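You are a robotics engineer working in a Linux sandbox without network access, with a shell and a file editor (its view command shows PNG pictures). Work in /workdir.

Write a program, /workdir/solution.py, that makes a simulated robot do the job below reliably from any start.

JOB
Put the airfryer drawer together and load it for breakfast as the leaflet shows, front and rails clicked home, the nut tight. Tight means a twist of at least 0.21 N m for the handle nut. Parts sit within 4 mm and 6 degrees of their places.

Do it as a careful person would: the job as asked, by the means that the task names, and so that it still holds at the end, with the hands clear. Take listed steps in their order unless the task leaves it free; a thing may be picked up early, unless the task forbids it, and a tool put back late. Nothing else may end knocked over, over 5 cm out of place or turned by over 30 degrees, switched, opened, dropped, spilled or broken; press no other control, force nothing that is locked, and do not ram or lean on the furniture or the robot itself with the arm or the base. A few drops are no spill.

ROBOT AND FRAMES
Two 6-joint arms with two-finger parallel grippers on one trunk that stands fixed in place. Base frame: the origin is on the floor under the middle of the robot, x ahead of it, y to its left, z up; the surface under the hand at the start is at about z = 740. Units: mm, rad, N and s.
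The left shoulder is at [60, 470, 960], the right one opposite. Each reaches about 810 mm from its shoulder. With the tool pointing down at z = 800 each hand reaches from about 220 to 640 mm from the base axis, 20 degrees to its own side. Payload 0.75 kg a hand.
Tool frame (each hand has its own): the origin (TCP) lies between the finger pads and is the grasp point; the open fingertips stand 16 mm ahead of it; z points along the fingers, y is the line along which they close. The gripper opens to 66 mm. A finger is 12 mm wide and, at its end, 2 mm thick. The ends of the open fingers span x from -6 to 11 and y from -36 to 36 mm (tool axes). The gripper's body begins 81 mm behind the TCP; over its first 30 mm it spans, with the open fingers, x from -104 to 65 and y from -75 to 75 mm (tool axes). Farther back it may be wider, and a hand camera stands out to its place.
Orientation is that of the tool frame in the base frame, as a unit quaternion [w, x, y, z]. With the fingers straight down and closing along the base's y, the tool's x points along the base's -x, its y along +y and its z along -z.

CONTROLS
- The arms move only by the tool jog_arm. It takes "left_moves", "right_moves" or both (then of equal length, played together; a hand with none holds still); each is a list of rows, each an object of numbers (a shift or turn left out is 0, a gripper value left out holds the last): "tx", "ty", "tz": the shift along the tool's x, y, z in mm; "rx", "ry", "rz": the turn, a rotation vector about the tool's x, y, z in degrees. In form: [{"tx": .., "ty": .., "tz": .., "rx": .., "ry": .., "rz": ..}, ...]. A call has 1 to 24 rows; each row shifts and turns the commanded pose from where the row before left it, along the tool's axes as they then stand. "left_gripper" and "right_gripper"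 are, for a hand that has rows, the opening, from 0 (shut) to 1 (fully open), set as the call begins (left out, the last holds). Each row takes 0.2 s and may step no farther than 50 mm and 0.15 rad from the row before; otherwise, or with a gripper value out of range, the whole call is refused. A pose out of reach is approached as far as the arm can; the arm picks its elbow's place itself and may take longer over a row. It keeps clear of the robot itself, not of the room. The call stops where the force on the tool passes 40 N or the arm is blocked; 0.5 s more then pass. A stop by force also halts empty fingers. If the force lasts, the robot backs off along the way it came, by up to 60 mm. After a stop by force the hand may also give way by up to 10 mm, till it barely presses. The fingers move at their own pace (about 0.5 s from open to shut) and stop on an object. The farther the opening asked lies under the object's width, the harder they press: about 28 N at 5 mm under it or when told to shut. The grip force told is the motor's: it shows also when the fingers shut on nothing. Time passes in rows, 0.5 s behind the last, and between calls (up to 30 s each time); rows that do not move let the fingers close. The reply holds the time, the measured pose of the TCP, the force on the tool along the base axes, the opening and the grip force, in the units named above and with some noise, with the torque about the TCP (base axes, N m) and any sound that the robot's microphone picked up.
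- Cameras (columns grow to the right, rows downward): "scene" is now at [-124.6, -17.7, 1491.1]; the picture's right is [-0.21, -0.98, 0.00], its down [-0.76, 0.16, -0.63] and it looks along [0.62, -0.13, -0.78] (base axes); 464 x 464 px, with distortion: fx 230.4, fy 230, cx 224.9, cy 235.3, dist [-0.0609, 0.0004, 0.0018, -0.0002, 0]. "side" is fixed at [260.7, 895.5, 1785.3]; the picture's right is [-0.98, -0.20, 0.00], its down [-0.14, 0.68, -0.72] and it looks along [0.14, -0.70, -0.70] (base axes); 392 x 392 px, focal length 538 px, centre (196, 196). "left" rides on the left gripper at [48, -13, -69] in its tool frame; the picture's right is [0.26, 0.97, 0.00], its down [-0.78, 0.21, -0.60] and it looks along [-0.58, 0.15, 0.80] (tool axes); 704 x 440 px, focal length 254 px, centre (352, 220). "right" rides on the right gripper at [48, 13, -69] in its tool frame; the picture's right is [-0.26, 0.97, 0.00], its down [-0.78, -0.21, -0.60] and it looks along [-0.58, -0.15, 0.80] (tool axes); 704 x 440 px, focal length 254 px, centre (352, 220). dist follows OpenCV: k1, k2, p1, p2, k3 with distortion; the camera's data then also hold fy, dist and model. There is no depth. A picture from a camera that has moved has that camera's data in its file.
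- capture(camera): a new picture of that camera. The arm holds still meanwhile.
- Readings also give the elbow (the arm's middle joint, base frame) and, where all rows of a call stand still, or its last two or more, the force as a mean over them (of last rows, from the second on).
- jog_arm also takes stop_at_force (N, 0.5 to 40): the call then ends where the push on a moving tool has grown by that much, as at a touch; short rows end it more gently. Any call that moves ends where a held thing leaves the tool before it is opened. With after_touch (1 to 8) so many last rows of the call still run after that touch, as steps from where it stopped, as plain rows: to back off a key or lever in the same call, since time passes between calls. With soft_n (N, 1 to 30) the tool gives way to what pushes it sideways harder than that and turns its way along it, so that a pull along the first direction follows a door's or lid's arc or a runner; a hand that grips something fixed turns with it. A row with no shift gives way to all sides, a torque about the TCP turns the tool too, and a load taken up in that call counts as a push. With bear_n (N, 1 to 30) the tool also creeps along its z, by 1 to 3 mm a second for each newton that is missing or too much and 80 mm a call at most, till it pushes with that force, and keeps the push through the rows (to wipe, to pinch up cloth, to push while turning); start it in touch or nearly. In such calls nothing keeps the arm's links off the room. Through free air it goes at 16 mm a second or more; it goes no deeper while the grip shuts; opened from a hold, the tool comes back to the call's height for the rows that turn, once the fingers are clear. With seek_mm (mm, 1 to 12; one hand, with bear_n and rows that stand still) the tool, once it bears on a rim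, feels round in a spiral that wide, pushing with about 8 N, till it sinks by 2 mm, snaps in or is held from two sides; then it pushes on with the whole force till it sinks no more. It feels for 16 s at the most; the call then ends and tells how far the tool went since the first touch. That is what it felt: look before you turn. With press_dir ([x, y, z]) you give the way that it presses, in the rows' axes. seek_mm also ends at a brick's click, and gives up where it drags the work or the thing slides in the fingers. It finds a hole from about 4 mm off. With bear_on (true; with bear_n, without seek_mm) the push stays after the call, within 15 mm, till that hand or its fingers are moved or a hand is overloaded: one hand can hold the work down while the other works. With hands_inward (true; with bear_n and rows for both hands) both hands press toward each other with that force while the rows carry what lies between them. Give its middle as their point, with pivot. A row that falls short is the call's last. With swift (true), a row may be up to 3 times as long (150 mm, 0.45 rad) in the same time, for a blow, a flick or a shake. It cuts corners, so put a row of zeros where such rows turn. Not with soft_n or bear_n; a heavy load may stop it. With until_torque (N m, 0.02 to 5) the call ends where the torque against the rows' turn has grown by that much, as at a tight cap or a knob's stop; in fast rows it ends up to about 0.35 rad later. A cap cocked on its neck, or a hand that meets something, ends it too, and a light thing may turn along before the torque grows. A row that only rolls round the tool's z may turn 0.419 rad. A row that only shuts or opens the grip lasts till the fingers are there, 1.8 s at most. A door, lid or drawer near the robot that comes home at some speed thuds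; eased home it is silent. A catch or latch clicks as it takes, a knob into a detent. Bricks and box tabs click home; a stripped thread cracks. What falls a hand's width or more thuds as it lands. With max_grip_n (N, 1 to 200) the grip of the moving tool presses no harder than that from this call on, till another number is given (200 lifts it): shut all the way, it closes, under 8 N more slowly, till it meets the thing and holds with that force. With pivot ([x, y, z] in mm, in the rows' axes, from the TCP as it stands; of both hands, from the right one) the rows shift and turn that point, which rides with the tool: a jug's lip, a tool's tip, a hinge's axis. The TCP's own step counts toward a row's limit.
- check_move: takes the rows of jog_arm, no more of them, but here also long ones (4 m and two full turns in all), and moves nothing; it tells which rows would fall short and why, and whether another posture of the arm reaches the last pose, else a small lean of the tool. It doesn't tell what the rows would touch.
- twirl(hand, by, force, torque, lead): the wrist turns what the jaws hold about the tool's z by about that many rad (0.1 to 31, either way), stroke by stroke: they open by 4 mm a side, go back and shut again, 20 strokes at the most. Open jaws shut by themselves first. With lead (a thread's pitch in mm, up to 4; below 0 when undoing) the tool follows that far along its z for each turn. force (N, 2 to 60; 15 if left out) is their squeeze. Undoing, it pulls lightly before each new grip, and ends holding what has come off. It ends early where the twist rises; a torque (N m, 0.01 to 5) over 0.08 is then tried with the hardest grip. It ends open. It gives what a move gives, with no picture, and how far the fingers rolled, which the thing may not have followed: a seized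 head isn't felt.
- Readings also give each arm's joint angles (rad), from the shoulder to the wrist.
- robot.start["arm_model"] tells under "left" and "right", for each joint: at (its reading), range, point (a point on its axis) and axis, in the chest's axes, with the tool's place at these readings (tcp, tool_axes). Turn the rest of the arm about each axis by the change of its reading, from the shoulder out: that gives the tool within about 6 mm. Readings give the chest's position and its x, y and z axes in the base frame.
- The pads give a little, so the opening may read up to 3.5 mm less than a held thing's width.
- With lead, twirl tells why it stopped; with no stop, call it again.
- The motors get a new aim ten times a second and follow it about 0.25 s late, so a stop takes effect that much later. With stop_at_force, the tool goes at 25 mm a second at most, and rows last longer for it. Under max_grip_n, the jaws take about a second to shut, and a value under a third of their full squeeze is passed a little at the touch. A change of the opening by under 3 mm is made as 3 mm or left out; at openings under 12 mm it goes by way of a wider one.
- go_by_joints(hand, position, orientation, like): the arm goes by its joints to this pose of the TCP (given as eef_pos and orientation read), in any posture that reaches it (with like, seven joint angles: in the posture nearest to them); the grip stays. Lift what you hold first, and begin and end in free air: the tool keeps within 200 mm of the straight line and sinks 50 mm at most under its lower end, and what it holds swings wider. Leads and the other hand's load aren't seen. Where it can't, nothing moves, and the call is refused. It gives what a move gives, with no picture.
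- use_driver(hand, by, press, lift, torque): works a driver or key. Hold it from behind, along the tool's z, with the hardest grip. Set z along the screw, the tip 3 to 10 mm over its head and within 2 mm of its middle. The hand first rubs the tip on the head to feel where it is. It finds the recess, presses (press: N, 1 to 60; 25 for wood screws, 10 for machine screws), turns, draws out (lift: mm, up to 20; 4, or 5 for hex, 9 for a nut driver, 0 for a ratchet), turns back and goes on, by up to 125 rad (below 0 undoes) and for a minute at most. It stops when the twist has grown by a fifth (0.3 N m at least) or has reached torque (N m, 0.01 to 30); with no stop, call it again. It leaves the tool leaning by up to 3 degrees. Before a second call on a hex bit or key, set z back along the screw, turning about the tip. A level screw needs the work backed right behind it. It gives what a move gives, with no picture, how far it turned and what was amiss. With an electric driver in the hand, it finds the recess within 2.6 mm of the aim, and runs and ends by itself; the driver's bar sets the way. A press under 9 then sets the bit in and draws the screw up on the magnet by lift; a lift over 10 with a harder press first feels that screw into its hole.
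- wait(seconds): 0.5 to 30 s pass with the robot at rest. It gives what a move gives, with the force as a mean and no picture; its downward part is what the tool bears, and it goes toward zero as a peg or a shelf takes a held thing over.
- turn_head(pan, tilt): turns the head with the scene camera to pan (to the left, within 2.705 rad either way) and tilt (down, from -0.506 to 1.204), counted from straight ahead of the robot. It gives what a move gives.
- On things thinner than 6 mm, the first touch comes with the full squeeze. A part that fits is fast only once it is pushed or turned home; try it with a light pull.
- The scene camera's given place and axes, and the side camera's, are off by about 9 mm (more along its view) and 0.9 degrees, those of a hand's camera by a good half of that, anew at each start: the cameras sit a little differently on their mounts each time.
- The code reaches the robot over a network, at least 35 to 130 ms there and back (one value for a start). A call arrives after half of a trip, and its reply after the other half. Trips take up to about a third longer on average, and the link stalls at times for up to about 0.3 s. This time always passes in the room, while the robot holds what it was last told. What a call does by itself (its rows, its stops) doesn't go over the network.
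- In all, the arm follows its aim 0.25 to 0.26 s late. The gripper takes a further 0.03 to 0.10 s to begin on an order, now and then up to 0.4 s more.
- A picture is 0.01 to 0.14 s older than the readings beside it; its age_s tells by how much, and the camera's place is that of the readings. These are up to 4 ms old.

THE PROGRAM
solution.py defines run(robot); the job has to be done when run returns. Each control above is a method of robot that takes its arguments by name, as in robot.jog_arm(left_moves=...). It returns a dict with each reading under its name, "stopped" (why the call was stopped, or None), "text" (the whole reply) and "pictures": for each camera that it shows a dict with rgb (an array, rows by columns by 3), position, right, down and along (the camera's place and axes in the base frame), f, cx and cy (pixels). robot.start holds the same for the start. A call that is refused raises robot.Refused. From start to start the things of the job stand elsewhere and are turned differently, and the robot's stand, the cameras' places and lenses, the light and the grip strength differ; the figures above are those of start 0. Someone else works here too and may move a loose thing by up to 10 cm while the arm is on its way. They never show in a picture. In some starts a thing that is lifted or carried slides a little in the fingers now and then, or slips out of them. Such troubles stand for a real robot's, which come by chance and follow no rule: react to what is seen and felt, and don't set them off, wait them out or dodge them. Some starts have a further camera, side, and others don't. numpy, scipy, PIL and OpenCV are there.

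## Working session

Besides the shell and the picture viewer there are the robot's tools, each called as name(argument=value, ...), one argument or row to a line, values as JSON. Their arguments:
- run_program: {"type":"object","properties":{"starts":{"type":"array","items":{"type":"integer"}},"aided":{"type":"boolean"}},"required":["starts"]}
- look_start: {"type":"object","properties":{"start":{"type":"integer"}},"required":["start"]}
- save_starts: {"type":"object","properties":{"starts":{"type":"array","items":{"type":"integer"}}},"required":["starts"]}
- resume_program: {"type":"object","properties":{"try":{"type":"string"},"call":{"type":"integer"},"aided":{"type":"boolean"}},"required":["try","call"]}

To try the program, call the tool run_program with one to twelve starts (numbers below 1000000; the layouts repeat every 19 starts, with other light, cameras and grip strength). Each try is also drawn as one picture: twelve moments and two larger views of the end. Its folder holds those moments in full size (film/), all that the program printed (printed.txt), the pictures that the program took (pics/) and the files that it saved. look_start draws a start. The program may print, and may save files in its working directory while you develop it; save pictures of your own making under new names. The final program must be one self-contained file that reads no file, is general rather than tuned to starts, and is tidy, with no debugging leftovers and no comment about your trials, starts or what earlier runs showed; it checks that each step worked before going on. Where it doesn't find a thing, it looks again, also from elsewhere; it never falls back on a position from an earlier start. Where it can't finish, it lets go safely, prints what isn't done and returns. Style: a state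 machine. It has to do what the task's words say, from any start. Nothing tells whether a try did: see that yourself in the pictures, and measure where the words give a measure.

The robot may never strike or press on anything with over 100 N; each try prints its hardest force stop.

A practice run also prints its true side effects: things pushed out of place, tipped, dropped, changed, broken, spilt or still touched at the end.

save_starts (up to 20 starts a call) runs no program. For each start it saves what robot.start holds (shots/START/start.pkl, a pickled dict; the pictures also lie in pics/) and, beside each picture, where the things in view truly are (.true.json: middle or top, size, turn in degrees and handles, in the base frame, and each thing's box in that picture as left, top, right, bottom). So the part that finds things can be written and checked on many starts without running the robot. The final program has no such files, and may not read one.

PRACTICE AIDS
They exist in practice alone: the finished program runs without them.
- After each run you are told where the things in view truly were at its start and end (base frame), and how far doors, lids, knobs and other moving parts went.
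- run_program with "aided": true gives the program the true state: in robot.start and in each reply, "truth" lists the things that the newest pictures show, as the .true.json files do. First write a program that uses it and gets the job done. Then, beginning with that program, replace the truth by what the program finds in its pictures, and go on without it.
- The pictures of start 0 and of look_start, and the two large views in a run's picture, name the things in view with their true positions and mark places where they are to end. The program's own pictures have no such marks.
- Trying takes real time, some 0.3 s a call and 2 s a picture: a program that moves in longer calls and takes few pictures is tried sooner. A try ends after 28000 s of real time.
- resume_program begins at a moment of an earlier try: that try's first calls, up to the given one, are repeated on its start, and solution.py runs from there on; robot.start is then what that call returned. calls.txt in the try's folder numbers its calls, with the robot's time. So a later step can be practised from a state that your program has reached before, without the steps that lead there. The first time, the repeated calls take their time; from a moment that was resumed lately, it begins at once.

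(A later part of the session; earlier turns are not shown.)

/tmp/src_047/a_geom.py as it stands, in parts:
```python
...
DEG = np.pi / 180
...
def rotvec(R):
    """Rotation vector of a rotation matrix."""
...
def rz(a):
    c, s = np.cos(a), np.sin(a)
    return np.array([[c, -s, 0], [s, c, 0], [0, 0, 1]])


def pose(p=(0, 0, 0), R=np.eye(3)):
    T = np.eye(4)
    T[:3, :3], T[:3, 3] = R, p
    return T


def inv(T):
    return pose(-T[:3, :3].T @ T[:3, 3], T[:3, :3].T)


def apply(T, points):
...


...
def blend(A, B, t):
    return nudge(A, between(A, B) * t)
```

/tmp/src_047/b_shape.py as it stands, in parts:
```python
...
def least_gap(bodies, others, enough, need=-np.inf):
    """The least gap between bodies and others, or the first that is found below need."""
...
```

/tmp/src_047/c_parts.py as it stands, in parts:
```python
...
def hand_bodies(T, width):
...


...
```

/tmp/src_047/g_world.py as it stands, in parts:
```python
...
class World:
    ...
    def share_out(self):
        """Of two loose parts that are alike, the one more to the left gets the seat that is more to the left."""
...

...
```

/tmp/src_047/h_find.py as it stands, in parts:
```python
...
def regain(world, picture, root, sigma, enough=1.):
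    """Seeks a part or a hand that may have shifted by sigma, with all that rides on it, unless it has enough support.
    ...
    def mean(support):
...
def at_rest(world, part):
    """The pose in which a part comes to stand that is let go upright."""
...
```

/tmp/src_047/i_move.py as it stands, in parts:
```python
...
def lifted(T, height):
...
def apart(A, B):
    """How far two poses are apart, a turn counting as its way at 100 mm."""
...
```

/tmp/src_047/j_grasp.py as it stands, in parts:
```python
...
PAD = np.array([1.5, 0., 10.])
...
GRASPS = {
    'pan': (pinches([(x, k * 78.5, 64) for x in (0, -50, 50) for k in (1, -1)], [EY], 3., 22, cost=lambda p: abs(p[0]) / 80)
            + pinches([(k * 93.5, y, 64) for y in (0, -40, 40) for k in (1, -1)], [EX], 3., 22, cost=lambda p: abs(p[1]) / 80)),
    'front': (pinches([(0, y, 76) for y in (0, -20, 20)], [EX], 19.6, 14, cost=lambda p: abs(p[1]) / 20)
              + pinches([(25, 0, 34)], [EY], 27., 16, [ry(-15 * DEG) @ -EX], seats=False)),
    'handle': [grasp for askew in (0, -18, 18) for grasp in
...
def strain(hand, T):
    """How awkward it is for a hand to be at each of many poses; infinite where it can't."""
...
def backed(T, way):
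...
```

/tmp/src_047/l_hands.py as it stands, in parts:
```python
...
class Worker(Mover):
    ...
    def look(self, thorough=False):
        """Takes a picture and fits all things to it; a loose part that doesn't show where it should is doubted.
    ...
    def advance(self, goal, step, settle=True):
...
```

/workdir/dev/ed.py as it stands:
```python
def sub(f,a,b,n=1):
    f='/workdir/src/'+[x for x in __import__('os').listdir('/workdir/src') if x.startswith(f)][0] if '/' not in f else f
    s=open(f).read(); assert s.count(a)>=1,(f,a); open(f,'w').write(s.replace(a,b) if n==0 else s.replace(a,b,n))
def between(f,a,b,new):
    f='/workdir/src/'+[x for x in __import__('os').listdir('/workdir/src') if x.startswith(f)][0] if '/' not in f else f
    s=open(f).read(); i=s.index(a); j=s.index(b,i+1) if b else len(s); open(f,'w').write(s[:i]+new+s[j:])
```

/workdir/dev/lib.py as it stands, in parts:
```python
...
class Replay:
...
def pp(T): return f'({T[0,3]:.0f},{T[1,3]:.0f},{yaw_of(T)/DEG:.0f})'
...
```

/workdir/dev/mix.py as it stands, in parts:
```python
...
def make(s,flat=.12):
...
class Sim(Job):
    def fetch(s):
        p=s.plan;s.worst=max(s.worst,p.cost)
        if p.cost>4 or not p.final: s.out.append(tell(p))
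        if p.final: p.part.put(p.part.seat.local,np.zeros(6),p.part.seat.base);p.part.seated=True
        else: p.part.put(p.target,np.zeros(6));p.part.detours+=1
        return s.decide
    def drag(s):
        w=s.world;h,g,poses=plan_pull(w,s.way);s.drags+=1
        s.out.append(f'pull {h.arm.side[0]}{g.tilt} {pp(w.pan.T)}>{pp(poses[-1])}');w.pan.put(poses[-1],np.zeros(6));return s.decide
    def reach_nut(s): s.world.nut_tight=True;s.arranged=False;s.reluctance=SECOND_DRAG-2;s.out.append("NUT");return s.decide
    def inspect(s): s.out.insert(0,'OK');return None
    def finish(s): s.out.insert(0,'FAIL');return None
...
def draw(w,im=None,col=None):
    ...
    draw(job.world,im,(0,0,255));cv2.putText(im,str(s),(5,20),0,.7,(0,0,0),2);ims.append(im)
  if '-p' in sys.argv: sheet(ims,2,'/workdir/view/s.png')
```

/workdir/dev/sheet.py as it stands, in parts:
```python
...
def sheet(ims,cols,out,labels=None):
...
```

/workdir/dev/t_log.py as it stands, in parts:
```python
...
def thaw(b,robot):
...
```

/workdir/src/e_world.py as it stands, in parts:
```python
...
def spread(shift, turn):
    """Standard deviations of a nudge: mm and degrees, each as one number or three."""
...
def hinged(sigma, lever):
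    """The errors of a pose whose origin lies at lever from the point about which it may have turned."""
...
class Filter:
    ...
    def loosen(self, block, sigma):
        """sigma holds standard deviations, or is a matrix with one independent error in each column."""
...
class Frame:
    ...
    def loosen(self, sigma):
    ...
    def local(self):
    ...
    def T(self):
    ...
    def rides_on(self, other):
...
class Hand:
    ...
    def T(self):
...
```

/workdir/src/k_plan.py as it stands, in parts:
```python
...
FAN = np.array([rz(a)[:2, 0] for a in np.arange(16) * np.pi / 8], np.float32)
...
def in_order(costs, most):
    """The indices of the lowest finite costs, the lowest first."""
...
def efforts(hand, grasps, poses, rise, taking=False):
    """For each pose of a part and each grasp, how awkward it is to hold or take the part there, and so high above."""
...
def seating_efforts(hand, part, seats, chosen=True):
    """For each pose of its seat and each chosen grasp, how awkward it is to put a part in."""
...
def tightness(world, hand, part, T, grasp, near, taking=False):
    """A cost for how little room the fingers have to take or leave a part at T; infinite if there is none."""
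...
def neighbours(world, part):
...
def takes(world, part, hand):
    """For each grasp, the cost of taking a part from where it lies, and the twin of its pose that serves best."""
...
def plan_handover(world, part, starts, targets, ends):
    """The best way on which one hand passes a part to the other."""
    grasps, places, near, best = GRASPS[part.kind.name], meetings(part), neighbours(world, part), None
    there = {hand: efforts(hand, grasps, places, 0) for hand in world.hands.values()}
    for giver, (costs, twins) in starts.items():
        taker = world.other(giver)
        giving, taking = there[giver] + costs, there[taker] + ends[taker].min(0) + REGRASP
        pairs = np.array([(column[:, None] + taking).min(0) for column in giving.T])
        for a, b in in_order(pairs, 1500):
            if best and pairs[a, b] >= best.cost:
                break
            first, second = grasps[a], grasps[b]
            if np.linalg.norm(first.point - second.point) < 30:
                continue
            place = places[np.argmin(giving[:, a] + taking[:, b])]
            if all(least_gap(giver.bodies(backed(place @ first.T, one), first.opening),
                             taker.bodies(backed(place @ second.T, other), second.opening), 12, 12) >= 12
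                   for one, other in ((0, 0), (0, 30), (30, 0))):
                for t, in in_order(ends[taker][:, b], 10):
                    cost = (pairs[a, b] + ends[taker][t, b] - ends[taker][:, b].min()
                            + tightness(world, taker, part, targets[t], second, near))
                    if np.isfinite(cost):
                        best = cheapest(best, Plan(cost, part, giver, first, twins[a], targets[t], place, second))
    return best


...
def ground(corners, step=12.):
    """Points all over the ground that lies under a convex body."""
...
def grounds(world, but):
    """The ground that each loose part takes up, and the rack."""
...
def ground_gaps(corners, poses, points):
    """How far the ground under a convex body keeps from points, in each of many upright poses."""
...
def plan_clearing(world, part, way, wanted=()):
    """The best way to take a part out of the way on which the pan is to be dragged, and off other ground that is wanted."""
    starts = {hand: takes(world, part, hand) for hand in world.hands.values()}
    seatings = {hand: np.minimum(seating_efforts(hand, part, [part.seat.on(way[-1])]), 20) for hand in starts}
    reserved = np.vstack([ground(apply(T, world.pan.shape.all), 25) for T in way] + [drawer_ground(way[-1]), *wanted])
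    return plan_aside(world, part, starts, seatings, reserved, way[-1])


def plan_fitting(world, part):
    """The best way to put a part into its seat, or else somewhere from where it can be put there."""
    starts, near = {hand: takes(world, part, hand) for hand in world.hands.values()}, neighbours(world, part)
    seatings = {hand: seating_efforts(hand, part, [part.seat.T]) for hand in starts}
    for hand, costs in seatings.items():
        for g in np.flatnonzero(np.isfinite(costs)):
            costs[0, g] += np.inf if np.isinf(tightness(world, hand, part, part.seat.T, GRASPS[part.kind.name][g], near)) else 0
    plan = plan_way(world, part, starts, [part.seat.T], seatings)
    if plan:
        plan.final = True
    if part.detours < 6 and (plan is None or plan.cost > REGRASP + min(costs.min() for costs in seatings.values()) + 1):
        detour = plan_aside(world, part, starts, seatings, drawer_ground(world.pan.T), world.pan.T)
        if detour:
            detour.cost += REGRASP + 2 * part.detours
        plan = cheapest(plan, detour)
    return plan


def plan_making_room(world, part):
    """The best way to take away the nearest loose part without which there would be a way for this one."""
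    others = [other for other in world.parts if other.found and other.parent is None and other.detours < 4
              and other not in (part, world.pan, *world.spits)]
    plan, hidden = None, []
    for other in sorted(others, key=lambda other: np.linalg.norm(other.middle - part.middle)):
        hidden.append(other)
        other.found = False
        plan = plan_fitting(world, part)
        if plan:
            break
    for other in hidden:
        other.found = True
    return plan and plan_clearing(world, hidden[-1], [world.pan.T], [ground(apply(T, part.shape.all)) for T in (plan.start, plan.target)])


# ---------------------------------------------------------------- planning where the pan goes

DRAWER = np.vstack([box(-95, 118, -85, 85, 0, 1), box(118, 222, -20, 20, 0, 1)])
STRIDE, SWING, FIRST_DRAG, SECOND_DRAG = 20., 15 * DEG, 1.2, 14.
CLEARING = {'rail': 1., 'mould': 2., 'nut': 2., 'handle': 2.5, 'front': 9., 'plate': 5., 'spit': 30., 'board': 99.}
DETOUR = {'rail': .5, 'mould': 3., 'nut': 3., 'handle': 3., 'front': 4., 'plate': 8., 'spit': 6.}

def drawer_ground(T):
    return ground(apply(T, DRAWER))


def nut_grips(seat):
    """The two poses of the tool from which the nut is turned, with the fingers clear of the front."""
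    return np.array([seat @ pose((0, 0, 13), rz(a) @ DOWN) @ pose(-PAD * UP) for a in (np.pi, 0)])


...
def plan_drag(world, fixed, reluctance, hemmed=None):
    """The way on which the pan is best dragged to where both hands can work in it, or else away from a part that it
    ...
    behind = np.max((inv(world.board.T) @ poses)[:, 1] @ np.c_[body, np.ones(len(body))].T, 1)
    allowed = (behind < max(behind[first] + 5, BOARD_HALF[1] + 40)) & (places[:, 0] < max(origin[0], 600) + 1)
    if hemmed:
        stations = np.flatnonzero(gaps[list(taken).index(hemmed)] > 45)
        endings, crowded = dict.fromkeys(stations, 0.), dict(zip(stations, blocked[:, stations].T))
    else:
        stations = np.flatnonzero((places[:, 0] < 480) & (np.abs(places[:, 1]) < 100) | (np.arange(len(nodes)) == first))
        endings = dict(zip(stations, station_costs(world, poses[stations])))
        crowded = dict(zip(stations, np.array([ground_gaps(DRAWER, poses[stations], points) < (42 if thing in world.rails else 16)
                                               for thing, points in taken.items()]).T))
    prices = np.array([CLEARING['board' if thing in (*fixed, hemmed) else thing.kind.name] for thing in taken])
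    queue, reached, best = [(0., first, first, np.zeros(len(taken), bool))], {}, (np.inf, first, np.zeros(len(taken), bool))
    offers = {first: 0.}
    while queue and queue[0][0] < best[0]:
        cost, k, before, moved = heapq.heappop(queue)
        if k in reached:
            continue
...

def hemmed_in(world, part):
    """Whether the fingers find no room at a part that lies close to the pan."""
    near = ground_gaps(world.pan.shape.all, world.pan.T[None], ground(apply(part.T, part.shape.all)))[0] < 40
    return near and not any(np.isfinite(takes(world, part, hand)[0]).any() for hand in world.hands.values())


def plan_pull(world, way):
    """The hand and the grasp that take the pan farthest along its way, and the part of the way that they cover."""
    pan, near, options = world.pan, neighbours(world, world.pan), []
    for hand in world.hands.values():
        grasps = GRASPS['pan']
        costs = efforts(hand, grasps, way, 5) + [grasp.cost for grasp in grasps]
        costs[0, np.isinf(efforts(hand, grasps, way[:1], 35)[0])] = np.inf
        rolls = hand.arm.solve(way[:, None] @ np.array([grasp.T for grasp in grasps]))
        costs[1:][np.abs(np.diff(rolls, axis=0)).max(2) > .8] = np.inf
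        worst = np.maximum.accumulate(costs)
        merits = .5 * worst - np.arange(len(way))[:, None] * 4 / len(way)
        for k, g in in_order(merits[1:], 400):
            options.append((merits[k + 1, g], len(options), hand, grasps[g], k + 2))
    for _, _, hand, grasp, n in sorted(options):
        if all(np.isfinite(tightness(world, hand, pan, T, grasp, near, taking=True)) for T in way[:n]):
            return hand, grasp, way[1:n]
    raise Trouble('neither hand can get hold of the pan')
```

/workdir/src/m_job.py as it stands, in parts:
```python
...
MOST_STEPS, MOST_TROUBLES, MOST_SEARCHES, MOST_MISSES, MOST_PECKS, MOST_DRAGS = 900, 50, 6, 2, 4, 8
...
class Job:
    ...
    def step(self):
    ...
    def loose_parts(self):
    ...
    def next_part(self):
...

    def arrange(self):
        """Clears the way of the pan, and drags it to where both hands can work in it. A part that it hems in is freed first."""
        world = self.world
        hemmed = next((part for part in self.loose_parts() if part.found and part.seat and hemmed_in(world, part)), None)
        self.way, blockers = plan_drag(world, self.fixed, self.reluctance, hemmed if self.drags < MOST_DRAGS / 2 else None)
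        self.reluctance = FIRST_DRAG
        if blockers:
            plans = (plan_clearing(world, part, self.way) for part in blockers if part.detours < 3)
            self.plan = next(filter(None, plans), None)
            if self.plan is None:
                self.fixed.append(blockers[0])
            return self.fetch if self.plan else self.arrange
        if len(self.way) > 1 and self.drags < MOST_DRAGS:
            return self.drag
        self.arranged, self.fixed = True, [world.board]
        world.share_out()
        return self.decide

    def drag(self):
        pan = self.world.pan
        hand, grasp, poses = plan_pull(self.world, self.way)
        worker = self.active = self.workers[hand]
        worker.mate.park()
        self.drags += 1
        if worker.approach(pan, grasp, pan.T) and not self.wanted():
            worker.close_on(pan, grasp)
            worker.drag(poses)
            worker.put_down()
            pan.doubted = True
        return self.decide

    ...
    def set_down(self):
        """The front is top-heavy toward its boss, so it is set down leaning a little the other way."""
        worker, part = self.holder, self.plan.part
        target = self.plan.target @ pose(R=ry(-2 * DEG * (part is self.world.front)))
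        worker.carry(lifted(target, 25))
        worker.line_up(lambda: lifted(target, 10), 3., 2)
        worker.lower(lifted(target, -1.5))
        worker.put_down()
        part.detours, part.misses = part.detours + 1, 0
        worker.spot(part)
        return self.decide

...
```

```bash
cd /workdir/dev; export OMP_NUM_THREADS=1 OPENBLAS_NUM_THREADS=1 PYTHONPATH=.:$PYTHONPATH; cat > why.py <<'E'
from mix import *
ims=[]
for s in eval(sys.argv[1]):
    job=make(s);w=job.world;im=draw(w)
    while job.state and not job.troubles and not any(p.detours>3 for p in w.parts):
        with contextlib.redirect_stdout(io.StringIO()): job.step()
    t=job.next_part();draw(w,im,(0,0,255));cv2.putText(im,str(s),(5,20),0,.7,(0,0,0),2);ims.append(im)
    print(s,t.name,pp(t.T),'up',t.T[2,2].round(1),'seat',pp(t.seat.T),'pan',pp(w.pan.T))
    for h in w.hands.values():
        G=GRASPS[t.kind.name];e=efforts(h,G,t.T@np.array(t.kind.twins),35,True).min(0);c,_=takes(w,t,h);f=lambda c:[(G[k].tilt,int(G[k].point[0]),int(G[k].width),round(float(c[k]),1)) for k in np.argsort(c) if np.isfinite(c[k])][:8]
        print('  ',h.arm.side,int(np.isfinite(e).sum()),f(c));c=seating_efforts(h,t,[t.seat.T])[0];print('     seat',f(c));print('     room',f(np.array([c[g]+tightness(w,h,t,t.seat.T,G[g],neighbours(w,t)) if np.isfinite(c[g]) else np.inf for g in range(len(G))])))
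sheet(ims,2,'/workdir/view/s.png')
E
python3 why.py "[11,57,20,51]"
```

```text
11 rail (420,9,97) up 0.0 seat (431,-83,177) pan (435,-4,177)
   left 48 []
     seat [(-40, 40, 11, 4.1), (40, 40, 11, 4.4)]
     room [(-40, 40, 11, 4.1), (40, 40, 11, 4.9)]
   right 38 []
     seat [(0, 0, 11, 0.0), (-10, 0, 11, 0.1), (-20, 0, 11, 0.3), (10, 0, 11, 0.4), (10, 0, 11, 0.4), (0, 0, 11, 0.4), (20, 0, 11, 0.6), (-30, 0, 11, 0.8)]
     room [(0, 0, 11, 0.0), (-10, 0, 11, 0.1), (-20, 0, 11, 0.3), (10, 0, 11, 0.4), (10, 0, 11, 0.4), (0, 0, 11, 0.4), (20, 0, 11, 0.6), (-30, 0, 11, 0.8)]
57 rail (527,230,152) up 1.0 seat (435,-98,176) pan (440,-20,176)
   left 44 [(0, 0, 11, 0.0), (0, 0, 11, 0.0), (0, 0, 3, 0.0), (0, 0, 11, 0.0), (0, 0, 11, 0.0), (0, 0, 3, 0.0), (0, 40, 11, 0.0), (0, -40, 11, 0.0)]
     seat []
     room []
   right 0 []
     seat [(0, 0, 11, 0.0), (-10, 0, 11, 0.1), (10, 0, 11, 0.2), (-20, 0, 11, 0.3), (10, 0, 11, 0.4), (0, 0, 11, 0.4), (20, 0, 11, 0.6), (-10, 0, 11, 0.7)]
     room [(0, 0, 11, 0.0), (-10, 0, 11, 0.1), (10, 0, 11, 0.2), (-20, 0, 11, 0.3), (10, 0, 11, 0.4), (0, 0, 11, 0.4), (20, 0, 11, 0.6), (-10, 0, 11, 0.7)]
20 spit (500,-204,-89) up 1.0 seat (504,31,176) pan (444,35,176)
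   left 0 []
     seat [(-30, 0, 22, 1.0), (30, 0, 22, 1.1), (-40, 0, 22, 1.3), (40, 0, 22, 1.4), (-30, 0, 22, 1.8), (-20, 0, 22, 1.9), (30, 0, 22, 2.0), (20, 0, 22, 2.0)]
     room [(-30, 0, 22, 1.0), (30, 0, 22, 1.1), (-40, 0, 22, 1.3), (40, 0, 22, 1.4), (-30, 0, 22, 1.8), (-20, 0, 22, 1.9), (30, 0, 22, 2.0), (20, 0, 22, 2.0)]
   right 46 [(0, 0, 22, 0.0), (0, 0, 22, 0.0), (0, 0, 22, 0.0), (10, 0, 22, 0.0), (-10, 0, 22, 0.0), (-10, 0, 22, 0.0), (-10, 0, 22, 0.0), (10, 0, 22, 0.0)]
     seat [(-40, 0, 22, 1.6), (40, 0, 22, 1.8), (50, 0, 22, 2.2), (-40, 0, 22, 2.4), (-50, 0, 22, 2.4), (40, 0, 22, 2.5), (-30, 0, 22, 2.8), (30, 0, 22, 2.9)]
     room [(-40, 0, 22, 1.6), (40, 0, 22, 1.8), (50, 0, 22, 2.2), (-40, 0, 22, 2.4), (40, 0, 22, 2.5), (-30, 0, 22, 2.8), (30, 0, 22, 2.9), (-50, 0, 22, 3.1)]
51 plate (625,66,-33) up 1.0 seat (405,-29,-90) pan (405,-29,-90)
   left 2 [(-40, 0, 29, 0.3), (-40, 0, 29, 0.3)]
     seat [(-20, 0, 29, 0.6), (-20, 0, 7, 0.7), (20, 0, 7, 0.9), (30, 0, 7, 0.9), (20, 0, 29, 1.1), (30, 0, 29, 1.3), (-10, 0, 29, 1.6), (40, 0, 7, 1.8)]
     room [(-20, 0, 29, 0.6), (-20, 0, 7, 0.7), (20, 0, 7, 0.9), (30, 0, 7, 0.9), (20, 0, 29, 1.1), (30, 0, 29, 1.3), (-10, 0, 29, 1.6), (10, 0, 29, 1.9)]
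   right 0 []
     seat [(-10, 0, 7, 0.1), (0, 0, 7, 0.2), (-20, 0, 7, 0.3), (-10, 0, 29, 0.4), (10, 0, 7, 0.4), (0, 0, 29, 0.5), (20, 0, 7, 0.5), (0, 0, 7, 0.6)]
     room [(-10, 0, 7, 0.1), (0, 0, 7, 0.2), (-20, 0, 7, 0.3), (-10, 0, 29, 0.4), (10, 0, 7, 0.4), (0, 0, 29, 0.5), (20, 0, 7, 0.5), (0, 0, 7, 0.6)]
```

View /workdir/view/s.png

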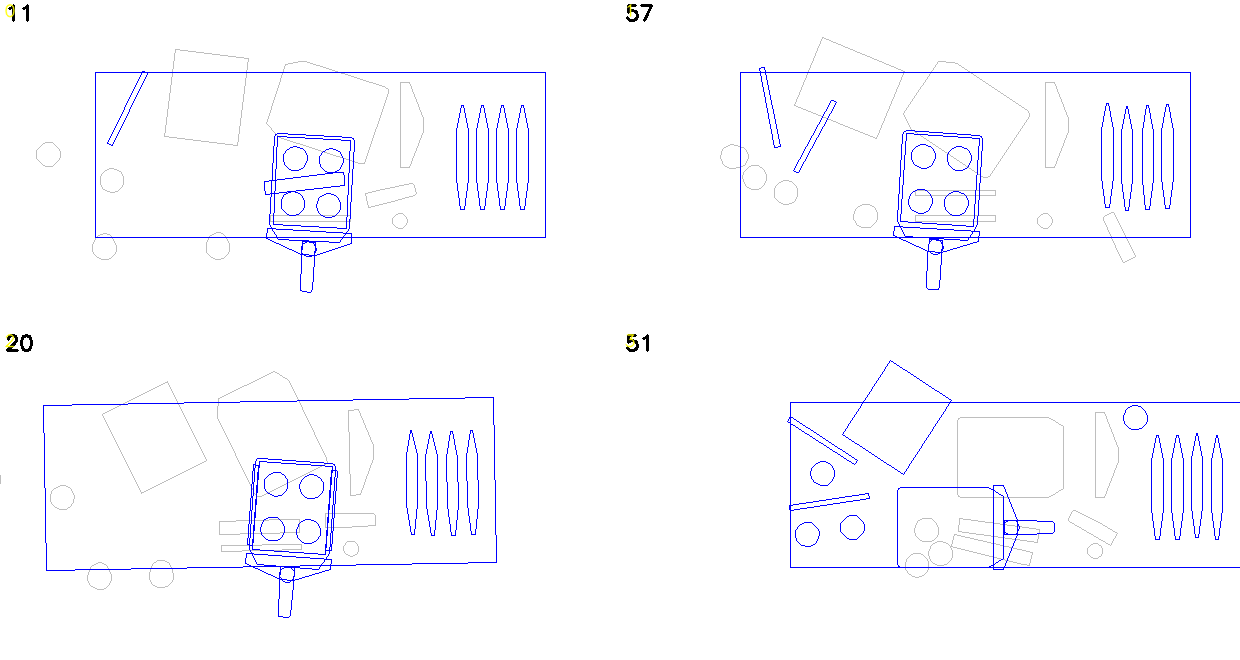

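```bash
cd /workdir/dev; export OMP_NUM_THREADS=1 OPENBLAS_NUM_THREADS=1 PYTHONPATH=.:$PYTHONPATH; cat > tmp.py <<'E'
from lib import *
g=np.random.default_rng(0)
for k in ('rail','spit','front','handle'):
    G=GRASPS[k];W=np.array([apply(x.T,(-20,0,-100)) for x in G]);ok=[];D=[];t0=time.time()
    for a,b in g.integers(len(G),size=(2500,2)):
        A,B=G[a],G[b]
        if np.linalg.norm(A.point-B.point)<30: continue
        D.append(np.linalg.norm(W[a]-W[b]));ok.append(all(least_gap(hand_bodies(backed(A.T,i),A.opening),hand_bodies(backed(B.T,j),B.opening),12,12)>=12 for i,j in((0,0),(0,30),(30,0))))
    D,ok=np.array(D),np.array(ok);print(k,len(G),len(D),ok.sum(),f'{(time.time()-t0)/len(D)*1000:.1f}ms',np.percentile(D[ok],[0,2,10,50]).round() if ok.any() else '',[(t,round(ok[D>t].mean(),2)) for t in(120,140,160,180) if (D>t).any()])
E
python3 tmp.py
```

```text
rail 218 1640 511 0.7ms [153. 165. 175. 208.] [(120, np.float64(0.42)), (140, np.float64(0.48)), (160, np.float64(0.69)), (180, np.float64(0.93))]
spit 66 548 37 0.5ms [165. 165. 165. 184.] [(120, np.float64(0.32)), (140, np.float64(0.46)), (160, np.float64(0.67)), (180, np.float64(0.74))]
front 88 1247 516 0.6ms [165. 172. 187. 215.] [(120, np.float64(0.6)), (140, np.float64(0.68)), (160, np.float64(0.81)), (180, np.float64(0.95))]
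handle 154 613 43 0.4ms [161. 161. 164. 194.] [(120, np.float64(0.39)), (140, np.float64(0.54)), (160, np.float64(0.72)), (180, np.float64(0.83))]
```

```bash
cd /workdir/dev; export OMP_NUM_THREADS=1 OPENBLAS_NUM_THREADS=1 PYTHONPATH=.:$PYTHONPATH; cat > e1.py <<'E'
from ed import *
sub('k_','''    for giver, (costs, twins) in starts.items():
        taker = world.other(giver)''','''    tips, wrists = np.array([(grasp.point, apply(grasp.T, (-20, 0, -100))) for grasp in grasps]).swapaxes(0, 1)
    crowded = (np.linalg.norm(tips - tips[:, None], axis=2) < 30) | (np.linalg.norm(wrists - wrists[:, None], axis=2) < 155)
    for giver, (costs, twins) in starts.items():
        taker = world.other(giver)''')
sub('k_','''        for a, b in in_order(pairs, 1500):''','''        for a, b in in_order(np.where(crowded, np.inf, pairs), 1500):''')
sub('k_','''            if np.linalg.norm(first.point - second.point) < 30:
                continue
''','')
between('k_','def plan_making_room','# -----','''def plan_making_room(world, part):
    """The best way to take away one of the nearest loose parts without which there would be a way for this one."""
    others = [other for other in world.parts if other.found and other.parent is None and other.detours < 4
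              and other not in (part, world.pan, *world.spits)]
    plan, hidden = None, []
    for other in sorted(others, key=lambda other: np.linalg.norm(other.middle - part.middle)):
        hidden.append(other)
        other.found = False
        plan = plan_fitting(world, part)
        if plan:
            break
    for other in hidden:
        other.found = True
    if plan is None:
        return None
    wanted = [ground(apply(T, part.shape.all)) for T in (plan.start, plan.target)]
    hidden.sort(key=lambda other: ground_gaps(other.shape.all, other.T[None], np.vstack(wanted))[0])
    return next(filter(None, (plan_clearing(world, other, [world.pan.T], wanted) for other in hidden[:3])), None)


''')
between('k_','def hemmed_in','def plan_pull','''def close_by(pan, part):
    return ground_gaps(pan.shape.all, pan.T[None], ground(apply(part.T, part.shape.all)))[0] < 42


''')
between('k_','def drawer_ground','def nut_grips','''def elbow_room(part):
    """How far a loose part should lie from the drawer."""
    return 42. if part.kind.name == 'rail' else 16.


def drawer_ground(T, part):
    """The ground on which a part is not to be put with the drawer at T."""
    return ground(apply(T, (DRAWER[:, None] + np.c_[FAN, np.zeros(len(FAN))] * (elbow_room(part) - 8)).reshape(-1, 3)))


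''')
sub('k_','drawer_ground(way[-1])','drawer_ground(way[-1], part)')
sub('k_','drawer_ground(world.pan.T)','drawer_ground(world.pan.T, part)')
sub('k_',"(42 if thing in world.rails else 16)","elbow_room(thing)")
between('m_','    def arrange(self):','    def drag(self):','''    def arrange(self):
        """Clears the way of the pan, and drags it to where both hands can work in it. A part that it hems in is freed first."""
        world = self.world
        hemmed = [part for part in self.loose_parts() if part.stuck == 1 and close_by(world.pan, part) and self.drags < MOST_DRAGS]
        self.way, blockers = plan_drag(world, self.fixed, self.reluctance, *hemmed[:1])
        self.reluctance = FIRST_DRAG
        if blockers:
            plans = (plan_clearing(world, part, self.way) for part in blockers if part.detours < 3)
            self.plan = next(filter(None, plans), None)
            if self.plan:
                return self.fetch
            blockers[0].stuck += 1
            if blockers[0].stuck > 1:
                self.fixed.append(blockers[0])
            return self.arrange
        if len(self.way) > 1 and self.drags < MOST_DRAGS:
            return self.drag
        if hemmed:
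            hemmed[0].stuck += 1
            return self.arrange
        self.arranged, self.fixed = True, [world.board]
        world.share_out()
        return self.decide

''')
sub('m_',"part.detours, part.misses = part.detours + 1, 0","part.detours, part.misses, part.stuck = part.detours + 1, 0, 0")
sub('/workdir/dev/mix.py','p.part.detours+=1','p.part.detours+=1;p.part.stuck=0')
sub('/workdir/dev/mix.py','''s.drags+=1
''','''s.drags+=1
        body=np.vstack([apply(inv(w.pan.T)@t.T,t.shape.all) for t in w.things if t is w.pan or t.rides_on(w.pan)])
        s.out+=['SHOVE '+t.name for t,pts in grounds(w,w.pan).items() if ground_gaps(body,poses,pts).min()<min(3,ground_gaps(body,w.pan.T[None],pts)[0]-2)]
''')
E
python3 e1.py; (python3 mix.py "[11,57,51,20,14,34,43]+list(range(64,68))" > /tmp/a.txt 2>&1 &) ; sleep 3; timeout 570 python3 mix.py "list(range(70,82))" > /tmp/b.txt 2>&1; sleep 25; cat /tmp/a.txt /tmp/b.txt | cut -c1-330
```

```text
11 33s worst 9  OK | rail 0l-10(583,365,154) | pull r-20 (575,-44,72)>(595,-44,87) | rail 9r-10>-20(464,259,76) | pull r-30 (595,-44,87)>(435,-4,177) | NUT | rail 4l40>-30
57 25s worst 7  OK | rail 6l-10(420,195,-33) | rail 1l-20(585,321,-169) | pull r-20 (560,-80,56)>(440,-40,161) | pull r0 (440,-40,161)>(440,-20,176) | NUT | rail 7l10>-40
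51 40s worst 7  OK | tm 0l0(512,215,-59) | tm 1r0(624,-411,99) | om 0l0(391,245,-65) | rail 7r10>-10(578,206,43) | rail 7r20>0(447,208,93) | pull r0 (545,-149,-90)>(425,-29,-75) | NUT | rail 6l-30>40(407,-364,-157) | tm 2l0(362,103,-142) | plate 7l-40(569,197,3)
20 34s worst 10  OK | handle 3l-30(570,458,48) | rail 5l10>10(350,-235,92) | rail 0l0(440,392,-163) | pull l10 (584,75,26)>(444,75,116) | pull l-10 (444,75,116)>(444,35,176) | front 7r-20(467,-115,-83) | NUT | spit 10r-30>40(524,434,-25)
14 23s worst 3  OK | rail 3l-40(460,257,60) | rail 1r0(399,-338,-4) | pull r-20 (629,-133,-89)>(429,-33,-59) | NUT
34 27s worst 5  OK | rail 1l-20(555,147,-35) | pull r-20 (545,-49,-90)>(585,-49,-90) | rail 5r10>-10(341,270,-90) | pull r-20 (585,-49,-90)>(425,-9,-60) | NUT
43 31s worst 5  OK | tm 1l0(584,281,-14) | rail 2l-30(392,169,-153) | pull r-10 (545,-99,-90)>(585,-119,-90) | rail 5r10>-10(418,264,-24) | pull r-10 (585,-119,-90)>(425,-19,-75) | NUT | plate 4l-30
64 27s worst 2  OK | om 0l0(513,301,-0) | rail 2r0(407,-347,-0) | rail 2r0(629,-487,-93) | pull r-10 (545,-99,-90)>(405,-39,-75) | NUT
65 24s worst 5  OK | om 0l0(600,298,0) | rail 5r10>-10(467,223,25) | rail 1r0(629,-425,-87) | pull r0 (591,-133,-146)>(431,-33,-56) | NUT
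66 22s worst 2  OK | rail 2l-30(583,87,-42) | rail 2r0(340,-435,91) | pull r-10 (545,-99,-90)>(425,-39,-60) | NUT
67 26s worst 4  OK | rail 1l-30(570,298,14) | rail 4r20>0(455,259,-74) | pull r-20 (620,-113,155)>(420,-73,-85) | pull r0 (420,-73,-85)>(420,-13,-70) | NUT | plate 4l-30
70 24s worst 4  OK | rail 0r-10(589,-348,90) | rail 4r0>20(320,213,99) | pull r-20 (552,-38,165)>(392,-18,-165) | NUT
71 25s worst 2  OK | rail 0r-10(591,-315,-92) | rail 0l0(369,268,97) | pull l-30 (579,11,-88)>(399,-9,-178) | NUT
72 24s worst 2  OK | rail 2r-10(594,-306,-87) | rail 0l0(370,431,163) | pull l0 (495,44,-89)>(395,24,-179) | NUT
73 27s worst 8  OK | rail 8r-20>-10(485,354,50) | rail 3l30(399,247,127) | pull r10 (550,-38,12)>(450,2,87) | pull r0 (450,2,87)>(450,2,177) | NUT | rail 5l40>-30
74 23s worst 6  OK | rail 0r0(339,-457,-90) | rail 2l40(429,234,105) | pull r-20 (600,-77,-171)>(440,-17,174) | front 6r10(526,-200,-84) | NUT
75 24s worst 2  OK | rail 0r-10(585,-318,92) | rail 0l0(527,400,-169) | pull l-10 (546,44,-90)>(406,-16,-180) | NUT
76 24s worst 2  OK | rail 1l-10(353,261,-104) | rail 0r0(588,-380,-92) | pull r-20 (545,-61,111)>(445,-61,6) | pull r0 (445,-61,6)>(405,-21,-54) | NUT
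77 27s worst 2  OK | om 1l0(540,323,35) | rail 1l-10(391,247,-89) | rail 2r0(342,-371,-93) | pull r-20 (545,-49,-90)>(445,-9,-60) | NUT
78 33s worst 2  OK | tm 1l0(466,225,-94) | rail 2l30(403,224,-85) | rail 1r0(629,-429,-88) | pull r-30 (636,-110,-155)>(436,-30,-95) | pull r0 (436,-30,-95)>(436,-30,-65) | NUT
79 22s worst 2  OK | rail 2l-30(565,290,18) | rail 1r10(391,-280,125) | pull r-20 (569,-129,45)>(429,-29,-60) | NUT
80 21s worst 10  OK | rail 10r20>-50(587,288,27) | rail 1r0(629,-483,-90) | pull r-10 (545,-99,-90)>(425,-39,-75) | NUT
81 27s worst 2  OK | rail 2l-10(403,336,-172) | rail 1r-10(627,-373,-90) | pull r-30 (611,-55,-179)>(431,5,-104) | pull l0 (431,5,-104)>(431,5,-59) | NUT
```

```bash
cd /workdir/dev; export OMP_NUM_THREADS=1 OPENBLAS_NUM_THREADS=1 PYTHONPATH=.:$PYTHONPATH; cat > e1.py <<'E'
from ed import *
between('l_','    def drag(self, poses):','    def tool_for','''    def drag(self, poses):
        """Slides the held pan through poses in short steps, and leaves off if it strays from them."""
        world, pan = self.world, self.hand.held
        way = [at_rest(world, pan), *poses]
        steps = [blend(A, B, share) for A, B in zip(way, way[1:]) for share in np.linspace(0, 1, int(apart(A, B) / 21) + 2)[1:]]
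        for k, T in enumerate(steps + steps[-1:] * 3):
            self.advance(self.towing(T), 7., settle=False)
            lever = pan.local[:3, 3] - PAD
            swivel = np.c_[hinged(spread(1., 1.), lever), hinged(5 * DEG, lever)[:, 3:] @ self.hand.T[2, :3]]
            pan.loosen(swivel)
            self.look()
            regain(world, self.picture, pan, swivel, .7)
            off = apart(at_rest(world, pan), T)
            if off > 24 or (off < 4 and k + 1 >= len(steps)):
                break

    def towing(self, T):
        """The tool's pose that takes the held pan to T. It swivels in the fingers, so they turn ahead by as much if they can."""
        hand, grasp = self.hand, self.hand.grasp
        swivel = rotvec(hand.T[:3, :3] @ (at_rest(self.world, hand.held) @ grasp.T)[:3, :3].T)[2]
        tools = np.array([lifted(T @ pose(grasp.point, rz(turn)) @ pose(-grasp.point) @ grasp.T, 1.)
                          for turn in np.linspace(np.clip(swivel, -22 * DEG, 22 * DEG), 0, 5)])
        return tools[np.argmax(np.isfinite(strain(hand, tools)))]

''')
E
python3 e1.py; cat > tmp.py <<'E'
from lib import *
R=Replay('047_start301')
for e in R.log:
    if e[1]=='capture' and 185<e[0]<262:
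        w=thaw(e[4],R).world;x=w.known.x;name=list(e[3]['pictures'])[0]
        print(e[0],name[0],'board',w.board.T[:2,3].round(),*[f"{s[0]} off {(x[h.offset]/DEG).round(1)} drift {x[h.drift][:3].round()} cam {x[h.camera.block][:3].round()}" for s,h in w.hands.items() if s==name])
E
python3 tmp.py
```

```text
189 l board [498.  81.] l off [ 0.1 -0.5  0.5 -0.2 -1.7 -4.1] drift [ 1. -0.  2.] cam [ 6.  3. -3.]
191 l board [498.  81.] l off [ 0.  -0.5  0.5 -0.2 -1.7 -4.1] drift [-2. -1.  1.] cam [ 6.  3. -3.]
206 r board [498.  81.] r off [ 0.3 -0.2  0.2 -0.5 -2.1 -0.5] drift [-0.  0.  0.] cam [-0.  2.  6.]
208 r board [498.  81.] r off [ 0.3 -0.2  0.2 -0.4 -2.2 -0.6] drift [-1.  0. -1.] cam [-0.  2.  6.]
210 r board [498.  81.] r off [ 0.3 -0.2  0.3 -0.5 -2.2 -0.5] drift [-2.  1.  0.] cam [-0.  2.  6.]
216 l board [498.  81.] l off [ 0.  -0.5  0.5 -0.1 -1.6 -4.2] drift [-0. -0.  0.] cam [ 6.  3. -3.]
218 l board [498.  81.] l off [ 0.  -0.5  0.5 -0.2 -1.7 -4.2] drift [-6. 38.  2.] cam [ 6.  3. -3.]
220 l board [498.  81.] l off [ 0.  -0.5  0.5 -0.1 -1.7 -4.1] drift [-2. 41.  0.] cam [ 6.  3. -3.]
223 l board [498.  81.] l off [ 0.  -0.5  0.5 -0.1 -1.7 -4.2] drift [-2. 40. -1.] cam [ 6.  3. -3.]
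225 l board [498.  81.] l off [ 0.1 -0.5  0.5 -0.1 -1.7 -4.2] drift [-7. 42.  0.] cam [ 6.  3. -3.]
228 r board [498.  81.] r off [ 0.3 -0.3  0.3 -0.5 -2.2 -0.6] drift [-0.  0.  0.] cam [-0.  2.  6.]
230 r board [499.  81.] r off [ 0.3 -0.2  0.2 -0.5 -2.3 -0.5] drift [-10.  42.  -1.] cam [-0.  2.  6.]
233 r board [498.  80.] r off [ 0.3 -0.3  0.3 -0.4 -2.2 -0.6] drift [-10.  38.   1.] cam [-0.  2.  6.]
235 r board [498.  80.] r off [ 0.3 -0.3  0.3 -0.4 -2.2 -0.6] drift [-5. 42. -0.] cam [-0.  2.  6.]
237 r board [498.  80.] r off [ 0.4 -0.2  0.3 -0.5 -2.2 -0.4] drift [-4. 40.  1.] cam [-0.  2.  6.]
243 l board [498.  80.] l off [ 0.1 -0.5  0.5 -0.1 -1.7 -4.1] drift [-0.  0.  0.] cam [ 6.  3. -3.]
245 l board [498.  80.] l off [ 0.1 -0.5  0.6 -0.1 -1.7 -4.1] drift [-5. 41.  0.] cam [ 6.  3. -3.]
256 l board [498.  80.] l off [ 0.1 -0.5  0.6 -0.1 -1.7 -4.1] drift [-3. 19.  0.] cam [ 6.  3. -3.]
259 l board [498.  80.] l off [ 0.1 -0.5  0.5 -0.1 -1.7 -4.1] drift [-6. 40.  3.] cam [ 6.  3. -3.]
261 l board [498.  80.] l off [ 0.1 -0.5  0.6 -0.1 -1.7 -4.1] drift [-5. 43.  3.] cam [ 6.  3. -3.]
```

```bash
cd /workdir; ls; ls src dev; wc -l src/*.py; cat dev/stop.txt; cat dev/resume.txt
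```

```text
dev
pics
runs
shots
solution.py
src
start0
view
dev:
__pycache__
bears.py
build.py
clicks.py
col.py
crop.py
det0.py
det1.py
drags.py
e1.py
ed.py
ends.py
ex.py
f.sh
falls.py
fin0.py
fin1.pkl
fin1.py
fit0.pkl
fit0.py
fit1.pkl
fit1.py
kin0.py
kin1.py
kin2.py
kin3.py
lay.py
leaf.py
lib.py
mix.py
mkstate.py
nutlog.py
ov0.py
pall.sh
plan0.py
plot.py
resid.py
resid2.py
resume.txt
rl.py
seeks.py
servo0.py
servo1.py
servo2.py
servo3.py
shapes0.py
sheet.py
show.py
slips.py
stat0.py
stiff.py
stop.txt
t_body.py
t_collect.py
t_front.py
t_handle.py
t_log.py
t_nut.py
t_nut2.py
t_pan.py
t_servo.py
t_stair.py
tmp.py
tr.sh
why.py

src:
a_geom.py
b_shape.py
c_parts.py
d_arm.py
e_world.py
f_sight.py
g_world.py
h_find.py
i_move.py
j_grasp.py
k_plan.py
l_hands.py
m_job.py
   104 src/a_geom.py
   153 src/b_shape.py
   144 src/c_parts.py
   188 src/d_arm.py
   213 src/e_world.py
   222 src/f_sight.py
   109 src/g_world.py
   339 src/h_find.py
   154 src/i_move.py
    64 src/j_grasp.py
   371 src/k_plan.py
   336 src/l_hands.py
   464 src/m_job.py
  2861 total
job.troubles>=9 or spy.n>2200
041_start200 125
```

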